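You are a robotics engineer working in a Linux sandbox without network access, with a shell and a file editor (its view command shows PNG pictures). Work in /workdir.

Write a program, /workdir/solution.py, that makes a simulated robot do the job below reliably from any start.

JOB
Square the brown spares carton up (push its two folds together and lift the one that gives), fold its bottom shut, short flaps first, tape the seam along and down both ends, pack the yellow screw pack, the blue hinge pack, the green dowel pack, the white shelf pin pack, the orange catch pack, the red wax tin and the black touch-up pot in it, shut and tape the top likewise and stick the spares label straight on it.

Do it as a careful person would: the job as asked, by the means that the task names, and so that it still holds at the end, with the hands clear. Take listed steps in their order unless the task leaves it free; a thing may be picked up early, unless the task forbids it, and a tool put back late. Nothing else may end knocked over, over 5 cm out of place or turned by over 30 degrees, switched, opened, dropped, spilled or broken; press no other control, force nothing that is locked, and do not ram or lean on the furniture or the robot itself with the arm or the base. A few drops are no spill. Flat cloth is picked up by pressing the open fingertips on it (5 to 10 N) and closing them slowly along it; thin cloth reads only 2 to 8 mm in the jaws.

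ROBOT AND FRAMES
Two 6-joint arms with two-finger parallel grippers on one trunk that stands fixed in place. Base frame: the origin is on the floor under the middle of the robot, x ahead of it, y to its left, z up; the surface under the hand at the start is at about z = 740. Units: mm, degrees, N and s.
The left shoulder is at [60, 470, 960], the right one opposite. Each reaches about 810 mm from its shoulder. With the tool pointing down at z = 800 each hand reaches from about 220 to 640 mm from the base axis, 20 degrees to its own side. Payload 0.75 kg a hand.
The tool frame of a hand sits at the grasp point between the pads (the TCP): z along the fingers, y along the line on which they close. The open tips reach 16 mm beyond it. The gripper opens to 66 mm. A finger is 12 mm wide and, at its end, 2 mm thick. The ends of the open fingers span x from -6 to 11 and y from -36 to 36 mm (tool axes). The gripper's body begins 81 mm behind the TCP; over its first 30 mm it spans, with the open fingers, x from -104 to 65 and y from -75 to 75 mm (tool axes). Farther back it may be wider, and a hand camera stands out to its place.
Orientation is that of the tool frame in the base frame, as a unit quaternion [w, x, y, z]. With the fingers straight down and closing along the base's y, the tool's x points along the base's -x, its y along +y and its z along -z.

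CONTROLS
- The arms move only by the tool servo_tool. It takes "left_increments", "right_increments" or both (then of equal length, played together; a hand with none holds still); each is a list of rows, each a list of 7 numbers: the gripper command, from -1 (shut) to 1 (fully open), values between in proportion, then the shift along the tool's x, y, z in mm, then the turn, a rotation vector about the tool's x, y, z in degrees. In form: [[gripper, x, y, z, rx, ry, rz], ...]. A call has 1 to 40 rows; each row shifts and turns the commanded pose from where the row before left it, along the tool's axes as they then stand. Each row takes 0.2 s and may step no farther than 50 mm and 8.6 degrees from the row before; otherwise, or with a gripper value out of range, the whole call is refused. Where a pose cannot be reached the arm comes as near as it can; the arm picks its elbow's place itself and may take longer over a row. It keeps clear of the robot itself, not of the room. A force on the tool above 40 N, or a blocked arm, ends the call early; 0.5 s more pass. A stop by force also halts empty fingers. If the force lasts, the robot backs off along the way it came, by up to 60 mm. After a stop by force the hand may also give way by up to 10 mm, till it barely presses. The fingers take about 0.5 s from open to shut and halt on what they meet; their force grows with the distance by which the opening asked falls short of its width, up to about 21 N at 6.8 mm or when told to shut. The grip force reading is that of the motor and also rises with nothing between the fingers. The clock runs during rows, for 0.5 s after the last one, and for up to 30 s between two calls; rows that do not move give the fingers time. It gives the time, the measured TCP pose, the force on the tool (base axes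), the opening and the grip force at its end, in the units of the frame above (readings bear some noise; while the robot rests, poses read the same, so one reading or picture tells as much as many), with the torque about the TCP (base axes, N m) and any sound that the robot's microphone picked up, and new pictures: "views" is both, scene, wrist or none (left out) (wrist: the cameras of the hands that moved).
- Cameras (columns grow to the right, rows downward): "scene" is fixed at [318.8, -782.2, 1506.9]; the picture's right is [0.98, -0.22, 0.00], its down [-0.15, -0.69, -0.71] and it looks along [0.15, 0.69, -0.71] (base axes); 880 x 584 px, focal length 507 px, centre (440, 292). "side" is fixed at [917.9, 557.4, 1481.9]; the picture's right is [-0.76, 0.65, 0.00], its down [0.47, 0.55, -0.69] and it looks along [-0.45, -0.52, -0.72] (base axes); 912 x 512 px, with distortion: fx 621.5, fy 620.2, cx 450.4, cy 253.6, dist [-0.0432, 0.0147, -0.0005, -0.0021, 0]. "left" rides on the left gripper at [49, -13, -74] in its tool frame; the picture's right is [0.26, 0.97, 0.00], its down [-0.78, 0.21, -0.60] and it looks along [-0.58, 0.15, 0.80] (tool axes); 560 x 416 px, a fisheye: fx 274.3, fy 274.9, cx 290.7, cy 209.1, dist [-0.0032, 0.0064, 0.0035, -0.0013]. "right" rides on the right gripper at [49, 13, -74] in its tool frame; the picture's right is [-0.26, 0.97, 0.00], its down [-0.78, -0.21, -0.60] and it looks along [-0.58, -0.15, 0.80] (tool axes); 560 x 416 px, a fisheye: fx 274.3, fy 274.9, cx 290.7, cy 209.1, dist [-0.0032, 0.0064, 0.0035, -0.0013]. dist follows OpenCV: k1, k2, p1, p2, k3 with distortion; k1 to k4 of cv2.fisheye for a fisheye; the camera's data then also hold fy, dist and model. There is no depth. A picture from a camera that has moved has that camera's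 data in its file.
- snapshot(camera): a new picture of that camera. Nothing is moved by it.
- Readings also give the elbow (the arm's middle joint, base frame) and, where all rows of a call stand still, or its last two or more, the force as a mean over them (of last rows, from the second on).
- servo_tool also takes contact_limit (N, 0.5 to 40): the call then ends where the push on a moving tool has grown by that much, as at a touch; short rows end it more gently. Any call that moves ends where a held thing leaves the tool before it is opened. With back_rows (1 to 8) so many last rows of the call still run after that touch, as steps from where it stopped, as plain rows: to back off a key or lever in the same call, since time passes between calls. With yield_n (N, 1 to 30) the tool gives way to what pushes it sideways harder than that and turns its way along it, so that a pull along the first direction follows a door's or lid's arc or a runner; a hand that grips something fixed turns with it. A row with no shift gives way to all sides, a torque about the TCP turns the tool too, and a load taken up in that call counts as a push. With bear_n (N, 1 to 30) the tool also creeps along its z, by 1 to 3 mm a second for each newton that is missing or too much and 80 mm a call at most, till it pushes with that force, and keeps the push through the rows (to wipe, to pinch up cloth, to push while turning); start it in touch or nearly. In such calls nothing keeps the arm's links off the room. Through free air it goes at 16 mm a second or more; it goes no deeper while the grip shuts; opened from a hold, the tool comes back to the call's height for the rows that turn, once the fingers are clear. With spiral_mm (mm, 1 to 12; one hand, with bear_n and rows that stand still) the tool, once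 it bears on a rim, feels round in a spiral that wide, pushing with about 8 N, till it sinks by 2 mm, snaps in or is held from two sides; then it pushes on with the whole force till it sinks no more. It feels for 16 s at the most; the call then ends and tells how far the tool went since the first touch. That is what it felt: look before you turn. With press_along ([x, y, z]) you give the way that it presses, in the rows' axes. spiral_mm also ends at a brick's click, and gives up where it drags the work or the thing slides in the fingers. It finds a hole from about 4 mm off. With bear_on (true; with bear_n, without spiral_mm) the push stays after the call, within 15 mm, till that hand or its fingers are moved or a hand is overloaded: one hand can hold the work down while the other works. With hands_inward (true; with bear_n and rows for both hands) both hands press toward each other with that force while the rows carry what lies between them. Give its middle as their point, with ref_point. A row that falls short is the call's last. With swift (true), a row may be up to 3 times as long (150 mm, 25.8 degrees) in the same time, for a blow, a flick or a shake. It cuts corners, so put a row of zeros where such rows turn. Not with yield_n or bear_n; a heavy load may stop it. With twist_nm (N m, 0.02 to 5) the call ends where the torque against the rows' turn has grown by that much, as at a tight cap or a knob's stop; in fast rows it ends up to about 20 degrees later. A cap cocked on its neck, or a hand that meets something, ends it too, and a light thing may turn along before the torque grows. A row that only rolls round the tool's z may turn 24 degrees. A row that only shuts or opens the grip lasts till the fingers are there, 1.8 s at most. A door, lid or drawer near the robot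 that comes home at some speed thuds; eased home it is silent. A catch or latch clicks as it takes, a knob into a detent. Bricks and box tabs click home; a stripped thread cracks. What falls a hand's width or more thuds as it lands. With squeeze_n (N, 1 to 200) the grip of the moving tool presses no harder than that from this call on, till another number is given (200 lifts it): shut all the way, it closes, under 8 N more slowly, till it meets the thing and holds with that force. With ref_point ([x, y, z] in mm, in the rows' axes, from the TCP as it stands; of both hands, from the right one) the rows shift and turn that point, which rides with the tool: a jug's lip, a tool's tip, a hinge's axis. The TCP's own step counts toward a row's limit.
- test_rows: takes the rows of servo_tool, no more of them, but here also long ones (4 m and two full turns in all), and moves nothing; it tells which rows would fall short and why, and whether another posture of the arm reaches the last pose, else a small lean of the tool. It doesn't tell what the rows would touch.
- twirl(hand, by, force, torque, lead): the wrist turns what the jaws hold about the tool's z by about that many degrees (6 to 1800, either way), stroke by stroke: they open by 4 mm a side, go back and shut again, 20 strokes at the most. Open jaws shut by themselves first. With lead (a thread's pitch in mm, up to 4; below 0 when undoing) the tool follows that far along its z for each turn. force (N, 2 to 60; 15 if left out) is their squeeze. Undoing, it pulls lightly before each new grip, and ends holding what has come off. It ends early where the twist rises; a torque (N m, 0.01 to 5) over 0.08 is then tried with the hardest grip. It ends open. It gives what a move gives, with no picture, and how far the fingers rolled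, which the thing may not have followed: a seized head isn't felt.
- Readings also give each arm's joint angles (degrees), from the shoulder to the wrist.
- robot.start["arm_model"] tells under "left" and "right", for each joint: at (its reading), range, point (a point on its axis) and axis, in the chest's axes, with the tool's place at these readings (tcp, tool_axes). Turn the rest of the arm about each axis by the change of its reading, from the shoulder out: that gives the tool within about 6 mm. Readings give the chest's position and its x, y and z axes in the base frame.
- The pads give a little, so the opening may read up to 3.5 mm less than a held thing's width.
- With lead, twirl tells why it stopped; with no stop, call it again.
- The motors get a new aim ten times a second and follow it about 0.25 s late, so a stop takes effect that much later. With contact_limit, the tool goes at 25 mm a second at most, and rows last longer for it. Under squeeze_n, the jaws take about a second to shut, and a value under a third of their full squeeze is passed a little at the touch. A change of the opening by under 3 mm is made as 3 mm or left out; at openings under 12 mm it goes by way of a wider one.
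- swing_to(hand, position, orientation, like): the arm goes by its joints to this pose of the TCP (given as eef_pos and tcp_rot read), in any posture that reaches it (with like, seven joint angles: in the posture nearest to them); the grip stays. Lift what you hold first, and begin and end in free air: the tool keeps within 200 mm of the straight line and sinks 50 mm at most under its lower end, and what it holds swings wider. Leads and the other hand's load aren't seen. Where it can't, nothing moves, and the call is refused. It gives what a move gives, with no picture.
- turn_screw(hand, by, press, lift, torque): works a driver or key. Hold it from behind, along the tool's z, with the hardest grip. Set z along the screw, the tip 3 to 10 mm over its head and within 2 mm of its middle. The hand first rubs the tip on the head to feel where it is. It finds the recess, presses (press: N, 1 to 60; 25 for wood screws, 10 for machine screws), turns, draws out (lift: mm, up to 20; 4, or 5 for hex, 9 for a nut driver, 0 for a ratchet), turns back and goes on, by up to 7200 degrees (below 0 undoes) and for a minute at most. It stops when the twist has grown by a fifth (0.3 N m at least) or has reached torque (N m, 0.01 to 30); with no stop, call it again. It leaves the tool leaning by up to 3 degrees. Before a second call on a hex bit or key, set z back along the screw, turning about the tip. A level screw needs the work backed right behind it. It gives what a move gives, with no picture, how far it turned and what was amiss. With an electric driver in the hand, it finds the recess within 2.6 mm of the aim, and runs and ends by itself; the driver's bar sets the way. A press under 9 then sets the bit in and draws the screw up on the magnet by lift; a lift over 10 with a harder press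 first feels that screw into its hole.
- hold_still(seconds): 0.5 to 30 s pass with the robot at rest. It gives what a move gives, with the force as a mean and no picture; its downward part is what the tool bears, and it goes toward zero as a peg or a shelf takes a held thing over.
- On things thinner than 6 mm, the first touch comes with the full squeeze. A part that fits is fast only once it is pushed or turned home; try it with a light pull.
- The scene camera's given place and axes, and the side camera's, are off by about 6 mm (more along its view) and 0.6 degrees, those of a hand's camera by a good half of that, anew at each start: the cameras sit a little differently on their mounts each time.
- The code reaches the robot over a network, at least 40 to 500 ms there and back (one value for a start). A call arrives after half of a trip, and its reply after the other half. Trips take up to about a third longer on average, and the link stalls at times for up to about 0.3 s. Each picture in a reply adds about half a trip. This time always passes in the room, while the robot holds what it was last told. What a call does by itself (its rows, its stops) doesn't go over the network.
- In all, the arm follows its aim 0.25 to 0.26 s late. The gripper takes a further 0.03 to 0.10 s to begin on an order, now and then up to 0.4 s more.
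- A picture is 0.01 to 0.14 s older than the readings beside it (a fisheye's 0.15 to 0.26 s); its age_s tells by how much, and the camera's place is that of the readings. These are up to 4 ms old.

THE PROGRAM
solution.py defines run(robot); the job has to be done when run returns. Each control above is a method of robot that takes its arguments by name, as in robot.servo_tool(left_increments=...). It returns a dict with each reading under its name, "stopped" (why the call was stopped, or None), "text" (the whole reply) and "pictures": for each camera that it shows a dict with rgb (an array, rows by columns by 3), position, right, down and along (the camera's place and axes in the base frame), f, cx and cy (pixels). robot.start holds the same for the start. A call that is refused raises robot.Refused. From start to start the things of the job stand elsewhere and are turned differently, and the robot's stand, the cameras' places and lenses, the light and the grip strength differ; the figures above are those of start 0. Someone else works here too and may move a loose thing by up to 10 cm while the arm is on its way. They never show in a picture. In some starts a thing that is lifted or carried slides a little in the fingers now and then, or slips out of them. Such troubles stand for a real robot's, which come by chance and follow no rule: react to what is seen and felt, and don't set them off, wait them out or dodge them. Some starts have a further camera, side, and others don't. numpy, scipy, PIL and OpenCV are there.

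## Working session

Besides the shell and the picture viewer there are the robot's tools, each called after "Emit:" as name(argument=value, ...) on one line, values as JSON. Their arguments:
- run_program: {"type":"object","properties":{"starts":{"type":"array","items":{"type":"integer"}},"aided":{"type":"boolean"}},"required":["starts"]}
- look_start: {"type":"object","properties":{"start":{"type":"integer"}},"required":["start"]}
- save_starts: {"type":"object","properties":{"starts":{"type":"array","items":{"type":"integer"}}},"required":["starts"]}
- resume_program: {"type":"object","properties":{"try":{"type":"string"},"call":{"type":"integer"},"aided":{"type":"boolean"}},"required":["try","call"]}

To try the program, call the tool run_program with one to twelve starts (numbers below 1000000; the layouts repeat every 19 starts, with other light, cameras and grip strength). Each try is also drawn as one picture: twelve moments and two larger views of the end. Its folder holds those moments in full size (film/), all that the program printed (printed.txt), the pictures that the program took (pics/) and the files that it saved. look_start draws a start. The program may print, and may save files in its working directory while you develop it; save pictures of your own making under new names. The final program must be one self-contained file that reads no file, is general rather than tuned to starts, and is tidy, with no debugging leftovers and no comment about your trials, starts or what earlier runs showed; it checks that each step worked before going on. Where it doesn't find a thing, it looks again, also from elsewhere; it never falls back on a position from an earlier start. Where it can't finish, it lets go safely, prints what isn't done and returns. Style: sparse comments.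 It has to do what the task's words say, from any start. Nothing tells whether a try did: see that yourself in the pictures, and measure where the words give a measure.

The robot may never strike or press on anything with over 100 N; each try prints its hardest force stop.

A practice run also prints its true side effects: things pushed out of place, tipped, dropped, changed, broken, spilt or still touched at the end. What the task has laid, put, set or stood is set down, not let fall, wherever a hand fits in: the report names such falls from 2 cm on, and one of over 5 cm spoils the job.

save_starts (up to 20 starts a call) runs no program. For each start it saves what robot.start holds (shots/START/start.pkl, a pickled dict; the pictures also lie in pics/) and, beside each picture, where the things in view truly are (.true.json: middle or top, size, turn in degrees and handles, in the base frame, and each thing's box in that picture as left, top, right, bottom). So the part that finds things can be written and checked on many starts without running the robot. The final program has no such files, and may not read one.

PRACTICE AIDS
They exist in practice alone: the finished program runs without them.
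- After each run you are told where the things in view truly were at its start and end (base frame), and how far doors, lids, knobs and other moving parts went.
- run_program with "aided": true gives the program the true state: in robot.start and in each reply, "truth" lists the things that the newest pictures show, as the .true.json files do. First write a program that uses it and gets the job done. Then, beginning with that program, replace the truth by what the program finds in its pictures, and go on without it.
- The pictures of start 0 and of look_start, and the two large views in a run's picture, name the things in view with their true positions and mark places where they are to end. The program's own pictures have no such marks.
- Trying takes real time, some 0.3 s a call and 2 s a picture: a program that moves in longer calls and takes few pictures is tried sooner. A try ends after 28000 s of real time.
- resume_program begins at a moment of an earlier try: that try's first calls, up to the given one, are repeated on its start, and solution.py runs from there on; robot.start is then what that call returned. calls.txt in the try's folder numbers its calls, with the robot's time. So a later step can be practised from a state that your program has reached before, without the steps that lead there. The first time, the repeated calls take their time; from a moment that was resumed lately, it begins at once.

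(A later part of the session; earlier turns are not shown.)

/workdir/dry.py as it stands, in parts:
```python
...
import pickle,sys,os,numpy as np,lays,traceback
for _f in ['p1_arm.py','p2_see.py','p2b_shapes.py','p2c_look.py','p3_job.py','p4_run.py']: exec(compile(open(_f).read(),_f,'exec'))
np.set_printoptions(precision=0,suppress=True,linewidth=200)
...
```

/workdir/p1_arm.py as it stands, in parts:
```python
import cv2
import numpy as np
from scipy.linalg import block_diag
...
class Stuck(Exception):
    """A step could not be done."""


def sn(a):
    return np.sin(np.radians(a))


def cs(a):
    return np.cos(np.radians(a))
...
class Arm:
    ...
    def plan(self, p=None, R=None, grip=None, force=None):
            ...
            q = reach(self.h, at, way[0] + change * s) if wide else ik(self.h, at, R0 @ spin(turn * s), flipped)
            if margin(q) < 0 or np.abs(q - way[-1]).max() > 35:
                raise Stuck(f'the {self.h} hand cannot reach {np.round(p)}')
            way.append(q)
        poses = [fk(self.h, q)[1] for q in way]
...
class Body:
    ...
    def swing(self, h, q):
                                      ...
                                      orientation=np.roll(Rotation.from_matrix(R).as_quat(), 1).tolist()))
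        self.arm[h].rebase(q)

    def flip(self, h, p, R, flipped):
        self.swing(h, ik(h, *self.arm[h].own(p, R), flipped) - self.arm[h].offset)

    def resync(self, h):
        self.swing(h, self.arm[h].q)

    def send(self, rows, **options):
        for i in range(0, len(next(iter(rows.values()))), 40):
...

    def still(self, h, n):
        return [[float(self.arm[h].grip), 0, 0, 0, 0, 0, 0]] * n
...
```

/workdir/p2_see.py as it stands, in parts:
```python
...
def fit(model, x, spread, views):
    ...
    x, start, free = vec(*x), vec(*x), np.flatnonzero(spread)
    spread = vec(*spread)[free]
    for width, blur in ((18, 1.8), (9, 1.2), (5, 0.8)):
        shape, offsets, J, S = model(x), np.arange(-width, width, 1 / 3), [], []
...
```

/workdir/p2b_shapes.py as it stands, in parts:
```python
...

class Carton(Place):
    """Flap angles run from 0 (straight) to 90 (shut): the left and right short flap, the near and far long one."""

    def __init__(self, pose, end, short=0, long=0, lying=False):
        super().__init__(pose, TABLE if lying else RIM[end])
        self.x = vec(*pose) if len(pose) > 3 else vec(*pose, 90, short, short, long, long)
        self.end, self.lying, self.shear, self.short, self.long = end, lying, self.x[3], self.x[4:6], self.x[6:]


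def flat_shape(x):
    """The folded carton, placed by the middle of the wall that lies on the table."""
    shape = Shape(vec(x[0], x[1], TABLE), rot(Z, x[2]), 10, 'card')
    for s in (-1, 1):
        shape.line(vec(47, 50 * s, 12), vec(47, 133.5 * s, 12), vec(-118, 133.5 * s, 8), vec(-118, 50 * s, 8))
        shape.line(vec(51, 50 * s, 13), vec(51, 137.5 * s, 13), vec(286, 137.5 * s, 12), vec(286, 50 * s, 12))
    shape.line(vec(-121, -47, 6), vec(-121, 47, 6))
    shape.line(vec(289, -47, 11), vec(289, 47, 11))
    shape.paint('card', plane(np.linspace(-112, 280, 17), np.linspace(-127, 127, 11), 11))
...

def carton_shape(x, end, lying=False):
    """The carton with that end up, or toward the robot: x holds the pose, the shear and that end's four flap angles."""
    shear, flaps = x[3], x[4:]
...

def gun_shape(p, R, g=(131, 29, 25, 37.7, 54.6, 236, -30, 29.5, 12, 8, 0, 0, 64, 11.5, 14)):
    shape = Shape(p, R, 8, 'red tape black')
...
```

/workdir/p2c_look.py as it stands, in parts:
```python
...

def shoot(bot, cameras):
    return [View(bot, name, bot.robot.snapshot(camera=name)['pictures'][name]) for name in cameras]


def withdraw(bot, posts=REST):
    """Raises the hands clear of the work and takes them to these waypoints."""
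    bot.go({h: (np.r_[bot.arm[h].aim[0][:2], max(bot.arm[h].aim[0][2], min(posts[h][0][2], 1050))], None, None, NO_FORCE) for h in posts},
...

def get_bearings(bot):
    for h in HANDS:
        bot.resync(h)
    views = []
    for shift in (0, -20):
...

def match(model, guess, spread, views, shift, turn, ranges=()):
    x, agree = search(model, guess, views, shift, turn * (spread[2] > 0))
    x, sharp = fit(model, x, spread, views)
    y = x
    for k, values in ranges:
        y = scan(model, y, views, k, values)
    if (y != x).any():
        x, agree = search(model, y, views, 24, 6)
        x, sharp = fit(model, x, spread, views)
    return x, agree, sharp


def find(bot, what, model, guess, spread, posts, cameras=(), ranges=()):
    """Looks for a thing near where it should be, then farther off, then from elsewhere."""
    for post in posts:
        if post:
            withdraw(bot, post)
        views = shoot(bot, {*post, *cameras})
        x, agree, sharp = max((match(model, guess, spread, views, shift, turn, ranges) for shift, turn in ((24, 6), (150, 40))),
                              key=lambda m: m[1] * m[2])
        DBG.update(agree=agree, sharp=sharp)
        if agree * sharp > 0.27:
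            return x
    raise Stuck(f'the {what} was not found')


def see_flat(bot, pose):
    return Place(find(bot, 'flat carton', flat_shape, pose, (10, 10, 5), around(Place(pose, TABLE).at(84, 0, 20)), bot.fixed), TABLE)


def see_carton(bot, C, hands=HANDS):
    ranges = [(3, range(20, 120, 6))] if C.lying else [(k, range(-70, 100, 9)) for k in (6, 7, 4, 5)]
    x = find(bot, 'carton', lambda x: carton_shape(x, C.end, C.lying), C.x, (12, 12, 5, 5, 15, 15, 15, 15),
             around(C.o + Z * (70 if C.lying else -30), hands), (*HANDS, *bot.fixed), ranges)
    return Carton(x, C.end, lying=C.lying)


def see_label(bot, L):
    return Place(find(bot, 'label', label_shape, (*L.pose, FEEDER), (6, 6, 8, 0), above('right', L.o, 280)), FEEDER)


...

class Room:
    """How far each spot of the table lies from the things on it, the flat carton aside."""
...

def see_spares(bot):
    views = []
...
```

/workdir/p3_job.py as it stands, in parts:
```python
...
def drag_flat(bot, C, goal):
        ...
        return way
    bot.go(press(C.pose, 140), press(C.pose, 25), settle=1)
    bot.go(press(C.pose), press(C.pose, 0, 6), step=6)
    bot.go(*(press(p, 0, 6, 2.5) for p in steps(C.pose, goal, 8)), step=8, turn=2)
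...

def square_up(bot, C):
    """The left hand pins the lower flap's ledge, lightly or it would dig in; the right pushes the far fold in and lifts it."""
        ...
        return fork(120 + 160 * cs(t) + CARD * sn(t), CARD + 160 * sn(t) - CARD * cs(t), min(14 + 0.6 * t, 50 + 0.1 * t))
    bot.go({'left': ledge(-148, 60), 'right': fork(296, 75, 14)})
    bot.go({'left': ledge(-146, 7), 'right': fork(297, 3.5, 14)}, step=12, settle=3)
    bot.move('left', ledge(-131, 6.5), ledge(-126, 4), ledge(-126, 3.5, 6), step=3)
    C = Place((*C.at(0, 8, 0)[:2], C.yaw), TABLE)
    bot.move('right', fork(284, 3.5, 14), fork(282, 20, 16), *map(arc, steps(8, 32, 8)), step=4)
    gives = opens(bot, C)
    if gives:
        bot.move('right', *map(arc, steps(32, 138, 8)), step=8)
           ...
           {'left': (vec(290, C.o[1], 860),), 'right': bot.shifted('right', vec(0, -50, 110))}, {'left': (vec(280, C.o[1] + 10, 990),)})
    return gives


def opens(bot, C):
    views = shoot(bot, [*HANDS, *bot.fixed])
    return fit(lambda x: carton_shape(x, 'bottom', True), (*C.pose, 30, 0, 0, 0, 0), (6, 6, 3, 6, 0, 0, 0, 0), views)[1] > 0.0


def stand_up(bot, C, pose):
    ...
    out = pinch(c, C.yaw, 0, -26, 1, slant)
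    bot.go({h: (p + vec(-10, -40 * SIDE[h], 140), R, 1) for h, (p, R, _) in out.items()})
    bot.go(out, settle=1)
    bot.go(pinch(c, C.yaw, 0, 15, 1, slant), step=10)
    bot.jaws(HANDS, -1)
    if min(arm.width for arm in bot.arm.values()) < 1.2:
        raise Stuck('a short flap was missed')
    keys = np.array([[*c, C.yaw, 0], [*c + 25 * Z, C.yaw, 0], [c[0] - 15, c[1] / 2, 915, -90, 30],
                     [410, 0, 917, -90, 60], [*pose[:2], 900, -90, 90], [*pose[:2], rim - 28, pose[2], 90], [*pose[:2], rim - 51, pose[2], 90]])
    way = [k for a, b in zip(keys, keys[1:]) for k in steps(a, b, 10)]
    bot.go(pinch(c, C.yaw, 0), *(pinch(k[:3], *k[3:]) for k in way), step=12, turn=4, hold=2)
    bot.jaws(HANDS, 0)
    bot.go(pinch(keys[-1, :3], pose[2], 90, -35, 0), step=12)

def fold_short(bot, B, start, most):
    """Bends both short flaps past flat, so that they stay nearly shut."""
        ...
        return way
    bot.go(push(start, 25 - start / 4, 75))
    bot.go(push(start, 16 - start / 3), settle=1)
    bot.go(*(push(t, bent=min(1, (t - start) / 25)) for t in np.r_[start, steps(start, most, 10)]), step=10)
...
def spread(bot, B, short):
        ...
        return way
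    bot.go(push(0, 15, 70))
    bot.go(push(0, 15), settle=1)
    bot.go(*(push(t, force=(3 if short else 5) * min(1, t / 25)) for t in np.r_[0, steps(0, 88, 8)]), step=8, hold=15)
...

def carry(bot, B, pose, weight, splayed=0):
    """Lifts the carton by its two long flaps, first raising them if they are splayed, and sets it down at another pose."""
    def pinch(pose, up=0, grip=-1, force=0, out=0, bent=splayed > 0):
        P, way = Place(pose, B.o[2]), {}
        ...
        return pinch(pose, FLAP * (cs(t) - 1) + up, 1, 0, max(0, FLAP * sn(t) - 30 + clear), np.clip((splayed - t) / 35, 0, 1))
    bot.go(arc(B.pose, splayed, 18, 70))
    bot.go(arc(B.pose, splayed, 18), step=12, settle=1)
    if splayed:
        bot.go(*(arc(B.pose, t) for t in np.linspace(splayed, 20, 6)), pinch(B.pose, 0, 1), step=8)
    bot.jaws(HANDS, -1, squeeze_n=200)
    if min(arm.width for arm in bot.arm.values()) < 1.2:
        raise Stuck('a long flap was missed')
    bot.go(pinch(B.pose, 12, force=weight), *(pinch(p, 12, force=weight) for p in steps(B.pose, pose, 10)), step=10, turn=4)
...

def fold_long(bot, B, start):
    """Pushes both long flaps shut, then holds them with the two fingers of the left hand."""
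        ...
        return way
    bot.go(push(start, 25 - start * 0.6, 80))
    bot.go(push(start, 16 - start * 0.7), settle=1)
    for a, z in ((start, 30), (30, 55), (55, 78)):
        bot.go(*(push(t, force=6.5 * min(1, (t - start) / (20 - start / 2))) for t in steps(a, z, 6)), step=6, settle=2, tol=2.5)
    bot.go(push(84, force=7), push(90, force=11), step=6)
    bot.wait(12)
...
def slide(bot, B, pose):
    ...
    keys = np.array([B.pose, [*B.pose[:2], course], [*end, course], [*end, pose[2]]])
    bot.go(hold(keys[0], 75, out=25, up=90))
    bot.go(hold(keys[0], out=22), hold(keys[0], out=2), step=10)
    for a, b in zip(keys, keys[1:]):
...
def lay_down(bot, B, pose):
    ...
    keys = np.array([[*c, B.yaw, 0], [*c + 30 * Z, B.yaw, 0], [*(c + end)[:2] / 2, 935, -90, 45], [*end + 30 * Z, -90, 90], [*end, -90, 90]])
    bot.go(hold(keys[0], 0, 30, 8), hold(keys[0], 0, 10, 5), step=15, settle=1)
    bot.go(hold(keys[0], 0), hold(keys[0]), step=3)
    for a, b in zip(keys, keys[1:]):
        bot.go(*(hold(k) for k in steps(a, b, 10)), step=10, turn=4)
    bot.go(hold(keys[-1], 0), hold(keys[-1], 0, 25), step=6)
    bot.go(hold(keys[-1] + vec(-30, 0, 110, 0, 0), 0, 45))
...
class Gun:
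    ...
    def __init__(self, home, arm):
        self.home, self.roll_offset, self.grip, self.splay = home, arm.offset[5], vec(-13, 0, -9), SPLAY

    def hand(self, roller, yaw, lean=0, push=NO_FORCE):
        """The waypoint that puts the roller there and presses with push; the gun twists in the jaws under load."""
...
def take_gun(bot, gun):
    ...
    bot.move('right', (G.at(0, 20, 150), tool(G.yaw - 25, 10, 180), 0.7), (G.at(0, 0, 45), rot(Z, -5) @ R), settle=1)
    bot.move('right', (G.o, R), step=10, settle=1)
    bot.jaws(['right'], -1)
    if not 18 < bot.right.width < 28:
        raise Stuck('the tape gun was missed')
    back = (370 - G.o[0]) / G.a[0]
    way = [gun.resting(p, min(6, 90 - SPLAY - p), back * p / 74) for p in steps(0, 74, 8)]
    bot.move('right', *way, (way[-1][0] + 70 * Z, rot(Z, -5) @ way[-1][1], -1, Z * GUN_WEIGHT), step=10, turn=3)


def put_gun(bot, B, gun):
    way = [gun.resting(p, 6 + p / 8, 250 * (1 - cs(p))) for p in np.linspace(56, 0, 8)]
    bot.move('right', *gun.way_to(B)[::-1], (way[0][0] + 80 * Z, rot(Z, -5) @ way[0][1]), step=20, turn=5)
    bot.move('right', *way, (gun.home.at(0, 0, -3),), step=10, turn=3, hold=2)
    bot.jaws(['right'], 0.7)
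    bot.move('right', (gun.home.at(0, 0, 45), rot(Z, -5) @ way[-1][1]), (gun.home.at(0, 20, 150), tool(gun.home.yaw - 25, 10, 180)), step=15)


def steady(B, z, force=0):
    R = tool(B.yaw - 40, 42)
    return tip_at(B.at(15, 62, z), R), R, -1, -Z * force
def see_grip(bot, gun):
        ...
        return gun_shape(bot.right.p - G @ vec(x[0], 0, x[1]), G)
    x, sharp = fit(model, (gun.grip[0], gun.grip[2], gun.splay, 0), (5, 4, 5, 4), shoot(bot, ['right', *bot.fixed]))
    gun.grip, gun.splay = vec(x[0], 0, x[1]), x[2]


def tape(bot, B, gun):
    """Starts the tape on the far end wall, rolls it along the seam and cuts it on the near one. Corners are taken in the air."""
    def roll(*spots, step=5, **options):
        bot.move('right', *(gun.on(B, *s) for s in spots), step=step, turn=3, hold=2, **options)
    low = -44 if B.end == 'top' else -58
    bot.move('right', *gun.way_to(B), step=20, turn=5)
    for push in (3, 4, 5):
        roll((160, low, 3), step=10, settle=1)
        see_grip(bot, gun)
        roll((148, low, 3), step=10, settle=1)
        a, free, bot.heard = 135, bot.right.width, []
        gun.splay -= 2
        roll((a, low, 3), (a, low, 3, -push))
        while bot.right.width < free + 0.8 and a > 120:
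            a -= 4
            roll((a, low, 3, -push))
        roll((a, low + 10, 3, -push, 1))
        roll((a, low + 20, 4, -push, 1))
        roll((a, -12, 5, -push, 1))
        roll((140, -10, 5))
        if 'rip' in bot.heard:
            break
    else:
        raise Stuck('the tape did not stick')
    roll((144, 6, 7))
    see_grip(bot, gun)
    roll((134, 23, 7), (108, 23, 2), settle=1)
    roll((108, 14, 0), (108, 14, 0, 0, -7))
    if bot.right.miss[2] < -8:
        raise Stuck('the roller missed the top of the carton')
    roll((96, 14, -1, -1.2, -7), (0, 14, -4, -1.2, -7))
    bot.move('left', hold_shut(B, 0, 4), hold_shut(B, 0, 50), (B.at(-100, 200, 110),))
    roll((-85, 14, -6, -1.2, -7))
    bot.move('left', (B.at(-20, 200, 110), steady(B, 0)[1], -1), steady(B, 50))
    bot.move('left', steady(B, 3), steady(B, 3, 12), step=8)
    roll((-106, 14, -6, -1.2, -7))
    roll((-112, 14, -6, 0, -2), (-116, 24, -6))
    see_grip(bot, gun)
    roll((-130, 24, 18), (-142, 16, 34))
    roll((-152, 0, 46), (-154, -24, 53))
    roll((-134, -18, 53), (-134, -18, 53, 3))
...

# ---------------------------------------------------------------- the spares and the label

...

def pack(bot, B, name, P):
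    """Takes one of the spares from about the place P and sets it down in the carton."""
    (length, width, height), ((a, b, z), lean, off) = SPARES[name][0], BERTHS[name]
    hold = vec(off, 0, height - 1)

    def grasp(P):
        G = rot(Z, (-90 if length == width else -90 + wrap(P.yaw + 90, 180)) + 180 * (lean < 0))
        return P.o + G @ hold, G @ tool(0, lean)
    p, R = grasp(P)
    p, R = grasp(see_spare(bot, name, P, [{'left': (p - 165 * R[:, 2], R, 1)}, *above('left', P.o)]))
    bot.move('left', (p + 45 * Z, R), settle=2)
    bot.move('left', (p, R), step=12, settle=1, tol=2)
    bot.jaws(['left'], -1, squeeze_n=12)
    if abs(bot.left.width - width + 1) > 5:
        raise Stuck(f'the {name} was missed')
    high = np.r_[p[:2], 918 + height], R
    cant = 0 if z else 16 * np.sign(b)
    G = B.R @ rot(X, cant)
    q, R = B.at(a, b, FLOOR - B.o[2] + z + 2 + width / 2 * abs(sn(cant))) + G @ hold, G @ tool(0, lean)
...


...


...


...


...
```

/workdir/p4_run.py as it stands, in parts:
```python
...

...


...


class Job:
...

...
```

```bash
cd /workdir; export OMP_NUM_THREADS=1; python - <<'E'
def sub(f,*pairs):
    s=open(f).read()
    for a,b in zip(pairs[::2],pairs[1::2]):
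        assert s.count(a)==1,(f,a,s.count(a)); s=s.replace(a,b)
    open(f,'w').write(s)
open('ed.py','w').write('''def sub(f,*pairs):
    s=open(f).read()
    for a,b in zip(pairs[::2],pairs[1::2]):
        assert s.count(a)==1,(f,a,s.count(a)); s=s.replace(a,b)
    open(f,'w').write(s)
def block(f,start,end,new):
    s=open(f).read(); assert s.count(start)==1,(start,s.count(start)); i=s.index(start); j=s.index(end,i+1) if end else len(s); open(f,'w').write(s[:i]+new+s[j:])
''')
from ed import block
sub('p1_arm.py','import cv2\n','from contextlib import suppress\n\nimport cv2\n',
'''    """A step could not be done."""

''','''    """A step could not be done."""


def check(condition, complaint):
    if not condition:
        raise Stuck(complaint)

''',
'''            if margin(q) < 0 or np.abs(q - way[-1]).max() > 35:
                raise Stuck(f'the {self.h} hand cannot reach {np.round(p)}')
''','''            check(margin(q) >= 0 and np.abs(q - way[-1]).max() <= 35, f'the {self.h} hand cannot reach {np.round(p)}')
''',
'''        self.arm[h].rebase(q)

    def flip''','''        self.arm[h].rebase(q)
        check(not self.reply['stopped'], self.reply['stopped'])

    def flip''',
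'''    def resync(self, h):
        self.swing(h, self.arm[h].q)

''','',
'''    def still(self, h, n):''','''    def convey(self, *ways, **options):
        """Carries a thing along the ways. After a stop it goes back along them, unless the thing has dropped from its only hand."""
        try:
            self.go(*ways, **options)
        except Stuck as why:
            if len(ways[0]) > 1 or 'left the tool' not in str(why):
                off = [sum(norm(p - self.arm[h].p) + norm(turn_between(R, self.arm[h].R)) for h, (p, R, *_) in way.items()) for way in ways]
                self.go(*ways[np.argmin(off)::-1], **options)
            raise

    def still(self, h, n):''')
block('p2c_look.py','def shoot','def withdraw','''def shoot(bot, cameras):
    bot.views = [View(bot, name, bot.robot.snapshot(camera=name)['pictures'][name]) for name in cameras]
    return bot.views


''')
sub('p2c_look.py','''def get_bearings(bot):
    for h in HANDS:
        bot.resync(h)
''','''def let_go(bot):
    """Opens the jaws a little and backs out. Swinging to rest makes the commanded poses known again."""
    arms = bot.arm.items()
    with suppress(Stuck):
        bot.go({h: (None, None, min(1, (arm.width + 12) / 33 - 1) if arm.width > 0.1 else -1, NO_FORCE) for h, arm in arms}, hold=4)
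    for back, up in ((20, 5), (20, 10), (0, 50), (0, 50), (0, 50), (0, 50)):
        for h, arm in arms:
            if arm.p[2] < 1040:
                with suppress(Stuck):
                    bot.move(h, bot.shifted(h, up * Z - back * arm.R[:, 2]), step=12)
    for h in HANDS:
        bot.flip(h, *REST[h][:2], False)


def get_bearings(bot):
    for h, arm in bot.arm.items():
        bot.swing(h, arm.q)
''')
block('p2c_look.py','def match','class Room','''def match(model, guess, spread, views, shift, turn, ranges=()):
    def place(x, shift, turn):
        x, agree = search(model, x, views, shift, turn * (spread[2] > 0))
        return fit(model, x, spread[:3], views)[0], agree
    x, agree = place(guess, shift, turn)
    y = x
    for k, values in ranges:
        y = scan(model, y, views, k, values)
    if (y != x).any():
        x, agree = place(y, 24, 6)
    x, sharp = fit(model, x, spread, views)
    return x, agree, sharp


def find(bot, what, model, guess, spread, posts, cameras=(), ranges=()):
    """Looks for a thing near where it should be and farther off, then from elsewhere."""
    for post in posts:
        withdraw(bot, post)
        views = shoot(bot, {*post, *cameras})
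        x, agree, sharp = max((match(model, guess, spread, views, shift, turn, ranges) for shift, turn in ((24, 6), (150, 40))),
                              key=lambda m: m[1] * m[2])
        DBG.update(agree=agree, sharp=sharp)
        if agree * sharp > 0.27:
            return x
    raise Stuck(f'the {what} was not found')


def confirm(bot, what, model, x, cameras):
    """A last look from close by, in case the thing was moved while the arm was on its way."""
    views = shoot(bot, cameras)
    (_, here), (y, there) = search(model, x, views, 4, 0), search(model, x, views, 110, 24)
    DBG.update(here=here, there=there, off=norm(y[:2] - x[:2]))
    check(norm(y[:2] - x[:2]) < 14 or there < here + 0.08, f'the {what} has moved')


def approach(bot, C, way):
    bot.go(way)
    confirm(bot, 'carton', C.shape, C.x, (*HANDS, *bot.fixed))


def see_carton(bot, C, unsure='', hands=HANDS):
    """Finds the carton about where and how C has it. Its shear and its short or long flaps may be unsure."""
    if C.flat and not unsure:
        x = find(bot, 'flat carton', flat_shape, C.x, (10, 10, 5), around(C.at(84, 0, 20)), bot.fixed)
        return Carton(x, C.end, True)
    ranges = [(3, range(3, 120, 6))] * ('shear' in unsure)
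    ranges += [(k, range(-70, 100, 9)) for name, pair in (('long', (6, 7)), ('short', (4, 5))) if name in unsure for k in pair]
    spread = (12, 12, 5, 1.5, 0, 0, 4, 4) if min(C.long) > 80 else (12, 12, 5, 5, 15, 15, 15, 15)
    x = find(bot, 'carton', lambda x: carton_shape(x, C.end, C.lying), C.x, spread,
             around(C.o + Z * (70 if C.lying else -30), hands), (*HANDS, *bot.fixed), ranges)
    return Carton(x, C.end, C.lying)


def taped(views, C):
    """Tells whether a band that differs from the card runs along the seam and down both ends."""
    solids = C.shape(np.r_[C.pose, [90] * 5]).solids
    for part in (np.arange(-160, -132, 5), np.arange(-115, 116, 10), np.arange(135, 163, 5)):
        P = np.array([[C.at(np.clip(a, -125, 125), b, min(3, 125 - abs(a))) for b in (-42, -11, 11, 42)] for a in part])
        contrast = np.full(len(P), -1.0)
        for v in views:
            tones = v.sample(v.tones, v.pixel(P)) * (0.5, 1, 1)
            step = np.linalg.norm(tones[:, 1:3] - tones[:, ::3], axis=-1).min(1)
            contrast = np.where(v.shows(P, solids).all(1), np.maximum(contrast, step), contrast)
        DBG.setdefault('tape', []).append(contrast)
        if (contrast > 0.12).sum() < 0.85 * (contrast >= 0).sum():
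            return False
    return True


def see_label(bot, L):
    return Place(find(bot, 'label', label_shape, (*L.pose, L.o[2]), (6, 6, 8), above('right', L.o, 280)), L.o[2])


def see_gun(bot, G):
    return Place(find(bot, 'tape gun', lying_gun, G.pose, (8, 8, 5), above('right', G.at(90, 0, 0))), HANDLE)


def see_spare(bot, name, P, posts):
    x = find(bot, name, lambda x: spare_shape(x, name), (*P.pose, P.o[2]), (6, 6, 8 * ('pack' in name), 5), posts)
    view, around = bot.views[0], spare_shape(x, name).spots['card table']
    return Place(x, TABLE if view.sample(view.colour('table'), view.pixel(around)).mean() > 0.6 else BOARD)


''')
block('p2c_look.py','def see_spares',None,'''def locate_spares(bot, names):
    """Tells roughly where these spares stand on the robot's left."""
    views = []
    for post in above('left', vec(440, 320, BOARD), 400):
        withdraw(bot, post)
        views += shoot(bot, ['left'])
    return {name: Place(search(lambda x: spare_shape(x, name), (440, 320, -90, BOARD), views, 280, 90 * ('pack' in name))[0], BOARD)
            for name in names}
''')
block('p2b_shapes.py','class Carton','def flat_shape','''class Carton(Place):
    """x holds the pose, the shear and the angles of the left and right short flap and the near and far long one, 0 straight, 90 shut."""

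    def __init__(self, x, end, lying):
        super().__init__(x, TABLE if lying else RIM[end])
        self.x, self.end, self.lying = vec(*x), end, lying
        self.shear, self.short, self.long, self.flat = self.x[3], self.x[4:6], self.x[6:], x[3] < 15

    def but(self, pose=None, shear=90, short=None, long=None, end=None, lying=False):
        flaps = [old if new is None else [new] * 2 for old, new in ((self.short, short), (self.long, long))]
        return Carton(np.r_[self.pose if pose is None else pose, shear, flaps[0], flaps[1]], end or self.end, lying)

    def shape(self, x):
        return flat_shape(x) if self.flat else carton_shape(x, self.end, self.lying)


''')
sub('p2b_shapes.py','''def carton_shape(x, end, lying=False):
    """The carton with that end up, or toward the robot: x holds the pose, the shear and that end's four flap angles."""''','''def carton_shape(x, end, lying):
    """The carton with that end up or, if it lies, toward the robot."""''')
block('p2b_shapes.py','def gun_shape',None,'''def gun_shape(p, R):
    shape = Shape(p, R, 8, 'red tape black')
    shape.drum(vec(131, 29, 25), 37.7, 0, None, 'red')
    shape.drum(vec(131, 29, 25), 54.6, 48, 'tape')
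    shape.drum(vec(236, -30, 29.5), 12, 0, None, 'black')
    shape.box(8 * X, vec(64, 11.5, 14), 'red', 'red')
    return shape


def lying_gun(x):
    return gun_shape(vec(x[0], x[1], HANDLE), rot(Z, x[2]))
''')
sub('p2_see.py','    spread = vec(*spread)[free]\n','    spread = vec(*spread)[free]\n')
E
cat > t21.py <<'E'
exec(open('vt.py').read())
for f in looks('064_start*',['carton']):
    bot,views,d=load(f)
    if d['step'][0] not in (3,4,5,6,12,13,14,15,16) or d['true'] is None: continue
    out=[]
    for vs in (views,[v for v in views if v.name in HANDS]):
        DBG['tape']=[]; r=taped(vs,Carton(d['true'],d['carton'][0],False)); out.append('%d '%r+' '.join('n%d:%s'%((c>=0).sum(),(100*np.percentile(c[c>=0],[0,20,100])).astype(int).tolist() if (c>=0).any() else '') for c in DBG['tape']))
    print(f[14:16],d['step'][0],*out,sep=' | ')
E
python t21.py
```

```text
0/ | 3 | 0 n6:[0, 0, 4] | 0 n6:[0, 0, 4]
0/ | 4 | 0 n6:[0, 0, 2] | 0 n6:[0, 0, 2]
0/ | 5 | 0 n4:[2, 2, 3] | 0 n4:[2, 2, 3]
0/ | 6 | 1 n6:[49, 52, 58] n24:[53, 57, 76] n6:[31, 31, 36] | 1 n6:[49, 52, 58] n21:[39, 43, 76] n6:[31, 31, 36]
14 | 3 | 0 n6:[0, 0, 1] | 0 n6:[0, 0, 1]
14 | 4 | 0 n6:[1, 1, 2] | 0 n5:[1, 1, 1]
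14 | 5 | 0 n3:[1, 1, 2] | 0 n3:[1, 1, 2]
14 | 6 | 1 n6:[17, 18, 61] n24:[42, 46, 71] n6:[25, 26, 30] | 1 n4:[59, 59, 61] n18:[30, 46, 71] n6:[25, 26, 30]
14 | 12 | 0 n6:[0, 0, 14] | 0 n6:[0, 0, 14]
14 | 13 | 0 n6:[6, 7, 15] | 0 n3:[6, 7, 15]
14 | 14 | 0 n0: n17:[0, 1, 2] | 0 n0: n17:[0, 0, 2]
14 | 15 | 1 n6:[15, 17, 28] n24:[39, 41, 70] n6:[28, 29, 35] | 1 n1:[28, 28, 28] n18:[34, 38, 70] n6:[28, 29, 35]
14 | 16 | 0 n6:[18, 18, 28] n24:[0, 4, 68] | 0 n2:[28, 28, 28] n18:[0, 1, 68]
3/ | 3 | 0 n6:[1, 1, 2] | 0 n6:[1, 1, 2]
3/ | 4 | 0 n6:[1, 1, 3] | 0 n6:[1, 1, 3]
3/ | 5 | 0 n3:[0, 1, 6] | 0 n3:[0, 1, 6]
5/ | 3 | 0 n6:[0, 0, 1] | 0 n6:[0, 0, 1]
5/ | 4 | 0 n6:[0, 1, 2] | 0 n6:[0, 1, 2]
5/ | 5 | 0 n6:[0, 0, 1] | 0 n0: n20:[0, 0, 2]
5/ | 6 | 1 n6:[68, 69, 70] n24:[47, 51, 68] n6:[30, 30, 34] | 1 n6:[51, 52, 53] n24:[47, 51, 68] n6:[30, 30, 34]
7/ | 3 | 0 n6:[0, 0, 1] | 0 n6:[0, 0, 1]
7/ | 4 | 0 n6:[0, 0, 2] | 0 n6:[0, 0, 1]
7/ | 5 | 0 n1:[2, 2, 2] | 0 n1:[2, 2, 2]
7/ | 6 | 1 n6:[30, 30, 37] n24:[41, 47, 64] n6:[41, 41, 45] | 1 n6:[30, 30, 37] n21:[41, 47, 64] n6:[41, 41, 45]
```

```bash
cd /workdir; export OMP_NUM_THREADS=1; python - <<'E'
from ed import *
sub('p2c_look.py','''def taped(views, C):
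    """Tells whether a band that differs from the card runs along the seam and down both ends."""
    solids =''','''def taped(bot, C):
    """Tells, from the last look and one more, whether a band unlike the card runs along the seam and down both ends."""
    views = bot.views
    withdraw(bot, around(C.o - 30 * Z)[1])
    views += shoot(bot, HANDS)
    solids =''')
sub('p3_job.py',
'''    bot.go(press(C.pose, 140), press(C.pose, 25), settle=1)
''','''    approach(bot, C, press(C.pose, 140), press(C.pose, 60))
    bot.go(press(C.pose, 25), settle=1)
''',
'''def square_up(bot, C):''','''def square_up(bot, C, deeper):''',
'''    bot.go({'left': ledge(-148, 60), 'right': fork(296, 75, 14)})
''','''    approach(bot, C, {'left': ledge(-148, 60), 'right': fork(296, 75, 14)})
''',
'''    C = Place((*C.at(0, 8, 0)[:2], C.yaw), TABLE)
    bot.move('right', fork(284, 3.5, 14), fork(282, 20, 16), *map(arc, steps(8, 32, 8)), step=4)
    gives = opens(bot, C)
''','''    C = C.but((*C.at(0, 8, 0)[:2], C.yaw), 30, lying=True)
    bot.move('right', fork(284 - deeper, 3.5, 14), fork(282 - deeper, 20, 16), *map(arc, steps(8, 32, 8)), step=4)
    gives = fit(C.shape, C.x, (6, 6, 3, 4), shoot(bot, [*HANDS, *bot.fixed]))[1] > 0.33
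''',
'''    return gives


def opens(bot, C):
    views = shoot(bot, [*HANDS, *bot.fixed])
    return fit(lambda x: carton_shape(x, 'bottom', True), (*C.pose, 30, 0, 0, 0, 0), (6, 6, 3, 6, 0, 0, 0, 0), views)[1] > 0.0
''','''    check(gives, 'the fold did not give')
    return C.but(lying=True)
''',
'''    bot.go({h: (p + vec(-10, -40 * SIDE[h], 140), R, 1) for h, (p, R, _) in out.items()})
''','''    approach(bot, C, {h: (p + vec(-10, -40 * SIDE[h], 140), R, 1) for h, (p, R, _) in out.items()})
''',
'''    bot.jaws(HANDS, -1)
    if min(arm.width for arm in bot.arm.values()) < 1.2:
        raise Stuck('a short flap was missed')
''','''    bot.jaws(HANDS, -1, squeeze_n=200)
    check(min(arm.width for arm in bot.arm.values()) > 1.2, 'a short flap was missed')
''',
'''    bot.go(pinch(c, C.yaw, 0), *(pinch(k[:3], *k[3:]) for k in way), step=12, turn=4, hold=2)
''','''    bot.convey(*(pinch(k[:3], *k[3:]) for k in (keys[0], *way)), step=12, turn=4, hold=2)
''',
'''def fold_short(bot, B, start, most):''','''def fold_short(bot, B):''',
'''    bot.go(push(start, 25 - start / 4, 75))
''','''    start, most = min(*B.short, 20), 133 if B.end == 'top' else 138
    approach(bot, B, push(start, 25 - start / 4, 75))
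''',
'''    bot.go(push(0, 15, 70))
''','''    approach(bot, B, push(0, 15, 70))
''',
'''def carry(bot, B, pose, weight, splayed=0):
    """Lifts the carton by its two long flaps, first raising them if they are splayed, and sets it down at another pose."""
''','''def carry(bot, B, pose):
    """Lifts the carton by its two long flaps, first raising them if they are splayed, and sets it down at another pose."""
    weight, splayed = 8 if B.end == 'top' else 1.3, 50 * (min(B.long) < -30)

''',
'''    bot.go(arc(B.pose, splayed, 18, 70))
''','''    approach(bot, B, arc(B.pose, splayed, 18, 70))
''',
'''    if min(arm.width for arm in bot.arm.values()) < 1.2:
        raise Stuck('a long flap was missed')
    bot.go(pinch(B.pose, 12, force=weight), *(pinch(p, 12, force=weight) for p in steps(B.pose, pose, 10)), step=10, turn=4)
''','''    check(min(arm.width for arm in bot.arm.values()) > 1.2, 'a long flap was missed')
    bot.convey(pinch(B.pose), *(pinch(p, 12, force=weight) for p in (B.pose, *steps(B.pose, pose, 10))), step=10, turn=4)
''',
'''def fold_long(bot, B, start):''','''def fold_long(bot, B):''',
'''    bot.go(push(start, 25 - start * 0.6, 80))
    bot.go(push(start, 16 - start * 0.7), settle=1)
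    for a, z in ((start, 30), (30, 55), (55, 78)):
        bot.go(*(push(t, force=6.5 * min(1, (t - start) / (20 - start / 2))) for t in steps(a, z, 6)), step=6, settle=2, tol=2.5)
''','''    start = min(*B.long, 55) - 12
    approach(bot, B, push(start, max(0, 16 - start * 0.7), 80))
    bot.go(push(start, max(0, 8 - start * 0.7)), settle=1)
    stages = [start, *(t for t in (30, 55, 78) if t > start)]
    for a, z in zip(stages, stages[1:]):
        bot.go(*(push(t, force=6.5 * np.clip((t - start - 12) / 20, 0, 1)) for t in steps(a, z, 6)), step=6, settle=2, tol=2.5)
''',
'''    bot.go(hold(keys[0], 75, out=25, up=90))
''','''    approach(bot, B, hold(keys[0], 75, out=25, up=90))
''',
'''    bot.go(hold(keys[0], 0, 30, 8), hold(keys[0], 0, 10, 5), step=15, settle=1)
    bot.go(hold(keys[0], 0), hold(keys[0]), step=3)
    for a, b in zip(keys, keys[1:]):
        bot.go(*(hold(k) for k in steps(a, b, 10)), step=10, turn=4)
''','''    approach(bot, B, hold(keys[0], 0, 30, 8), step=15)
    bot.go(hold(keys[0], 0, 10, 5), step=15, settle=1)
    bot.go(hold(keys[0], 0), hold(keys[0]), step=3)
    bot.convey(hold(keys[0]), *(hold(k) for a, b in zip(keys, keys[1:]) for k in steps(a, b, 10)), step=10, turn=4)
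''',
'''    bot.move('right', (G.o, R), step=10, settle=1)
    bot.jaws(['right'], -1)
    if not 18 < bot.right.width < 28:
        raise Stuck('the tape gun was missed')
''','''    confirm(bot, 'tape gun', lying_gun, G.pose, ['right', *bot.fixed])
    bot.move('right', (G.o, R), step=10, settle=1)
    bot.jaws(['right'], -1)
    check(18 < bot.right.width < 28, 'the tape gun was missed')
''',
'''    bot.move('right', *way, (way[-1][0] + 70 * Z, rot(Z, -5) @ way[-1][1], -1, Z * GUN_WEIGHT), step=10, turn=3)
''','''    way = (G.o, R), *way, (way[-1][0] + 70 * Z, rot(Z, -5) @ way[-1][1], -1, Z * GUN_WEIGHT)
    bot.convey(*({'right': w} for w in way), step=10, turn=3)
''',
'''self.splay = home, arm.offset[5], vec(-13, 0, -9), SPLAY
''','''self.splay = home, arm.offset[5], vec(-13, 0, -9), SPLAY
        self.spot = 185, -50, 0
''',
'''def put_gun(bot, B, gun):
    way =''','''def put_gun(bot, B, gun):
    """Takes the left hand away, brings the gun back over the carton from wherever it is, and lays it down."""
    a, z, lean = gun.spot[:3]
    if z < 10:
        a = np.sign(a) * max(abs(a), 165)
        bot.move('right', gun.on(B, a, z + 4, min(lean, 30)), step=5, turn=3, hold=2)
    bot.move('left', (bot.left.aim[0], None, None, NO_FORCE), bot.shifted('left', 65 * Z), (B.at(-20, 200, 110),), REST['left'])
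    if a < 150:
        bot.move('right', gun.on(B, a, 45, 5), gun.on(B, max(a, -20), 45, 0, v=-60), gun.on(B, 170, 45, 0, v=-130), step=20, turn=5)
    way =''',
'''    x, sharp = fit(model, (gun.grip[0], gun.grip[2], gun.splay, 0), (5, 4, 5, 4), shoot(bot, ['right', *bot.fixed]))
''','''    x, _ = fit(model, (gun.grip[0], gun.grip[2], gun.splay, 0), (5, 4, 5, 4), shoot(bot, ['right', *bot.fixed]))
''')
sub('p2c_look.py','''def approach(bot, C, way):
    bot.go(way)
''','''def approach(bot, C, *ways, **options):
    bot.go(*ways, **options)
''')
block('p3_job.py','def tape(','# ---------------------------------------------------------------- the spares','''def tape(bot, B, gun):
    """Starts the tape on the far end wall, rolls it along the seam and cuts it on the near one. Corners are taken in the air."""
    def roll(*spots, step=5, **options):
        gun.spot = spots[0]
        bot.move('right', *(gun.on(B, *s) for s in spots), step=step, turn=3, hold=2, **options)
        gun.spot = spots[-1]

    def bear(a, z, lean, push):
        """Presses the roller on an end wall till the load pries the jaws, and tells where that was."""
        free = bot.right.width
        roll((a, z, lean), (a, z, lean, push))
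        for _ in range(4):
            if bot.right.width < free + 0.8:
                a += 4 * np.sign(push)
                roll((a, z, lean, push))
        return a
    low = -44 if B.end == 'top' else -58
    bot.move('right', *gun.way_to(B), step=20, turn=5)
    for push in (3, 4, 5):
        roll((160, low, 3), step=10, settle=1)
        see_grip(bot, gun)
        roll((148, low, 3), step=10, settle=1)
        bot.heard = []
        gun.splay -= 2
        a = bear(135, low, 3, -push)
        roll((a, low + 10, 3, -push, 1))
        roll((a, low + 20, 4, -push, 1))
        roll((a, -12, 5, -push, 1))
        roll((a + 5, -10, 5))
        if 'rip' in bot.heard:
            break
    check('rip' in bot.heard, 'the tape did not stick')
    roll((a + 9, 6, 7))
    see_grip(bot, gun)
    roll((a - 1, 23, 7), (a - 30, 23, 2), settle=1)
    roll((a - 30, 14, 0), (a - 30, 14, 0, 0, -7))
    check(bot.right.miss[2] > -8, 'the roller missed the top of the carton')
    roll((a - 42, 14, -1, -1.2, -7), (0, 14, -4, -1.2, -7))
    bot.move('left', hold_shut(B, 0, 4), hold_shut(B, 0, 50), (B.at(-100, 200, 110),))
    roll((-85, 14, -6, -1.2, -7))
    bot.move('left', (B.at(-20, 200, 110), steady(B, 0)[1], -1), steady(B, 50))
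    bot.move('left', steady(B, 3), steady(B, 3, 12), step=8)
    roll((-106, 14, -6, -1.2, -7))
    roll((-112, 14, -6, 0, -2), (-116, 24, -6))
    see_grip(bot, gun)
    roll((-130, 24, 18), (-142, 16, 34))
    roll((-152, 0, 46), (-154, -24, 53))
    a, low = bear(-134, -18, 53, 3), -45 if B.end == 'top' else -61
    roll((a, -30, 53, 3, -1))
    roll((a, low, 53, 3, -1))
    roll((a, low, 45, 3, 0))
    roll((a, low, 35, 2, 0))


''')
block('p3_job.py','def pack(','def nip','''def pack(bot, B, name, P):
    """Takes one of the spares from about the place P and sets it down in the carton."""
    (length, width, height), ((a, b, z), lean, off) = SPARES[name][0], BERTHS[name]
    hold = vec(off, 0, height - 1)

    def grasp(P):
        G = rot(Z, (-90 if length == width else -90 + wrap(P.yaw + 90, 180)) + 180 * (lean < 0))
        return P.o + G @ hold, G @ tool(0, lean)
    p, R = grasp(P)
    P = see_spare(bot, name, P, [{'left': (p - 165 * R[:, 2], R, 1)}, *above('left', P.o)])
    p, R = grasp(P)
    bot.move('left', (p + 45 * Z, R), settle=2)
    confirm(bot, name, lambda x: spare_shape(x, name), (*P.pose, P.o[2]), ['left'])
    bot.move('left', (p, R), step=12, settle=1, tol=2)
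    bot.jaws(['left'], -1, squeeze_n=12)
    check(abs(bot.left.width - width + 1) < 5, f'the {name} was missed')
    lift = (p, R), (p + 30 * Z, R), (np.r_[p[:2], 918 + height], R)
    cant = 0 if z else 16 * np.sign(b)
    G = B.R @ rot(X, cant)
    q, R = B.at(a, b, FLOOR - B.o[2] + z + 2 + width / 2 * abs(sn(cant))) + G @ hold, G @ tool(0, lean)
    over = np.r_[(q - B.R @ vec(a / 4, b / 3, 0))[:2], 918 + height], R
    bot.convey(*({'left': w} for w in (*lift, over)), step=20)
    bot.move('left', (q + 45 * Z, R), step=15, settle=2)
    bot.move('left', (q, R), step=8, settle=1)
    check(abs(bot.left.width - width + 1) < 5, f'the {name} slipped')
    bot.jaws(['left'], min(1, (width + 12) / 33 - 1))
    bot.move('left', (q - R[:, 2] * 25,), over, step=20)


def inside(bot, B, name):
    """Looks whether one of the spares lies in the carton."""
    views = []
    for post in above('left', B.o):
        withdraw(bot, post)
        views += shoot(bot, ['left'])
    x, agree = search(lambda x: spare_shape(x, name), (*B.pose, FLOOR), views, 110, 90 * ('pack' in name))
    DBG.update(inside=agree)
    return agree > 0.55 and (np.abs((x[:2] - B.o[:2]) @ B.R[:2, :2]) < (LONG, WIDE)).all()


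''')
sub('p3_job.py','''    bot.move('right', nip(L, -44, 0, 0), step=6, settle=2)
''','''    confirm(bot, 'label', label_shape, (*L.pose, L.o[2]), ['right', *bot.fixed])
    bot.move('right', nip(L, -44, 0, 0), step=6, settle=2)
''','''    bot.move('right', nip(L, -50, 65), step=10)
''','''    bot.move('right', nip(L, -50, 65), step=10)
    check(bot.right.width > 0.1, 'the label was missed')
''')
open('p4_run.py','w').write('''# ---------------------------------------------------------------- the job

WORK, TAPING = vec(482, 45, -90), vec(358, -125, -29)  # about where the hands reach best for squaring and for taping


def near(P, pose, mm, degrees):
    return norm(P.pose[:2] - pose[:2]) < mm and abs(P.yaw - pose[2]) < degrees


class Job:
    """Each step starts from the carton as last seen and ends with a check, so it can be taken again after a mishap."""

    def __init__(self, robot):
        self.bot, self.carton, self.spares, self.tries = Body(robot), None, {}, 0

    def see(self, expected, unsure='', hands=HANDS):
        self.earlier, self.carton = self.carton, expected
        self.carton = see_carton(self.bot, expected, unsure, hands)
        return self.carton

    def review(self):
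        """Finds the carton anew, as expected or else as it was before."""
        for C in (self.carton, self.earlier):
            with suppress(Stuck):
                return self.see(C, 'shear' if C.lying else 'short long')
        raise Stuck('the carton was not found')

    def insist(self, step):
        for self.tries in range(4):
            try:
                if self.tries and self.carton:
                    self.review()
                step()
                return True
            except (Stuck, self.bot.robot.Refused) as why:
                print(f'Trouble: {why}.')
                with suppress(Stuck, self.bot.robot.Refused):
                    let_go(self.bot)
        return False

    def look_around(self):
        views = get_bearings(self.bot)
        self.label = see_label(self.bot, Place((480, -495, 0), FEEDER))
        self.gun = Place((*self.label.at(-91, 118, 0)[:2], self.label.yaw + 2), HANDLE)
        self.earlier = self.carton = see_carton(self.bot, Carton((430, 40, -90, 2, 0, 0, 0, 0), 'bottom', True))
        room = Room(views, self.carton)

        def elbow_room(pose):
            finger = min(norm((Place(pose, HANDLE).at(338, b, 0) - self.gun.at(131, 29, 0))) for b in range(-72, 0, 12)) - 55
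            return min(room.about(pose, (-121, 305), (-138, 146)), finger, 14) - 0.08 * norm((pose - WORK) * (2, 1, 6))
        self.work = max((WORK + (x, y, yaw) for x in (0, -6) for y in range(-20, 45, 4) for yaw in (0, -2, -4)), key=elbow_room)
        self.inset = X * max(0, room.edge - 255)
        x = max(0, room.edge - 270)
        self.taping = max((TAPING + (x, y, -x / 7) for y in range(-8, 40, 4)), key=lambda pose: min(room.about(pose, (0, 124), (-89, 0)), 16))

    def square(self):
        C = self.carton
        if C.shear < 45:
            C = self.see(C.but(shear=2, short=0, long=0, lying=True)) if self.tries else C
            for _ in range(3):
                if not near(C, self.work, 10, 3):
                    drag_flat(self.bot, C, self.work)
                    C = self.see(C.but(self.work, 2, lying=True))
            C = self.see(square_up(self.bot, C, 2 * self.tries), 'shear')
        check(C.shear >= 45, 'the carton is not square')

    def stand(self):
        C = self.carton
        if C.lying:
            pose = self.inset + ((360, -25, -90) if C.end == 'top' else (365, 0, -90))
            stand_up(self.bot, C, pose)
            self.see(C.but(pose))

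    def short_flaps(self):
        fold_short(self.bot, self.carton)
        check(min(self.see(self.carton.but(short=84), 'short').short) > 60, 'a short flap stands open')

    def to_taping(self):
        C = self.carton
        carry(self.bot, C, self.taping)
        check(near(self.see(C.but(self.taping, long=-17 * (C.end == 'top'))), self.taping, 20, 8), 'the carton is out of place')

    def seal(self):
        bot = self.bot
        if not near(self.carton, self.taping, 30, 10):
            slide(bot, self.carton, self.taping)
            self.see(self.carton.but(self.taping))
        self.gun = see_gun(bot, self.gun)
        fold_long(bot, self.carton)
        C = self.see(self.carton.but(short=90, long=90), 'long', ['right'])
        check(min(C.long) > 75, 'a long flap stands open')
        gun = Gun(self.gun, bot.right)
        take_gun(bot, gun)
        try:
            tape(bot, C, gun)
        finally:
            bot.wait(1)
            if bot.right.width > 15:
                put_gun(bot, C, gun)
        check(taped(bot, self.see(C.but(short=90, long=90))), 'the tape is not all there')

    def turn_over(self):
        pose = vec(400, 0, -90) + self.inset
        for _ in range(3):
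            C = self.carton.but(short=90, long=90, lying=False)
            if not self.carton.lying and not near(C, pose, 80, 12):
                slide(self.bot, C, pose)
                self.see(C.but(pose))
        if not self.carton.lying:
            pose = vec(WORK[0], 0, -90)
            lay_down(self.bot, self.carton, pose)
            self.see(self.carton.but(pose, 90, 0, 0, 'top', True))

    def spread(self):
        for pair in ('short', 'long'):
            if max(getattr(self.carton, pair)) > -30:
                spread(self.bot, self.carton, pair == 'short')
                check(max(getattr(self.see(self.carton.but(**{pair: -49}), pair), pair)) < -30, f'a {pair} flap is in the way')

    def pack(self, name):
        if self.tries and inside(self.bot, self.carton, name):
            return
        if self.tries or not self.spares:
            self.spares = locate_spares(self.bot, list(SPARES)[list(SPARES).index(name):])
        pack(self.bot, self.carton, name, self.spares[name])

    def look_again(self):
        self.see(self.carton)

    def stick(self):
        bot = self.bot
        self.label = see_label(bot, self.label)
        P = Place((*self.carton.at(0, 40, 0)[:2], self.carton.yaw), RIM['top'] + 2)
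        take_label(bot, self.label)
        lay_label(bot, self.label, P)
        press_label(bot, P)
        bot.flip('right', *REST['right'][:2], False)
        withdraw(bot)

    def inspect(self):
        C = self.see(self.carton)
        L = see_label(self.bot, Place((*C.at(0, 40, 0)[:2], C.yaw), RIM['top'] + 2))
        withdraw(self.bot)
        if abs(L.yaw - C.yaw) > 5:
            print(f'Not done: the label sits {abs(L.yaw - C.yaw):.0f} degrees askew.')

    def plan(self):
        shut = [self.short_flaps, self.to_taping, self.seal]
        return {'square the carton up': [self.look_around, self.square], 'shut and tape its bottom': [self.stand, *shut],
                'turn it over': [self.turn_over, self.stand, self.spread],
                **{f'pack the {name}': [partial(self.pack, name)] for name in SPARES},
                'shut and tape the top': [self.look_again, *shut], 'stick the label on': [self.stick, self.inspect]}


def run(robot):
    job = Job(robot)
    plan = job.plan()
    for what, work in list(plan.items()):
        if not all(map(job.insist, work)):
            print(f'Not done: {", ".join(plan)}.')
            return
        del plan[what]
''')
sub('p1_arm.py','from contextlib import suppress\n','from contextlib import suppress\nfrom functools import partial\n')
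E
```

```text
(no output)
```

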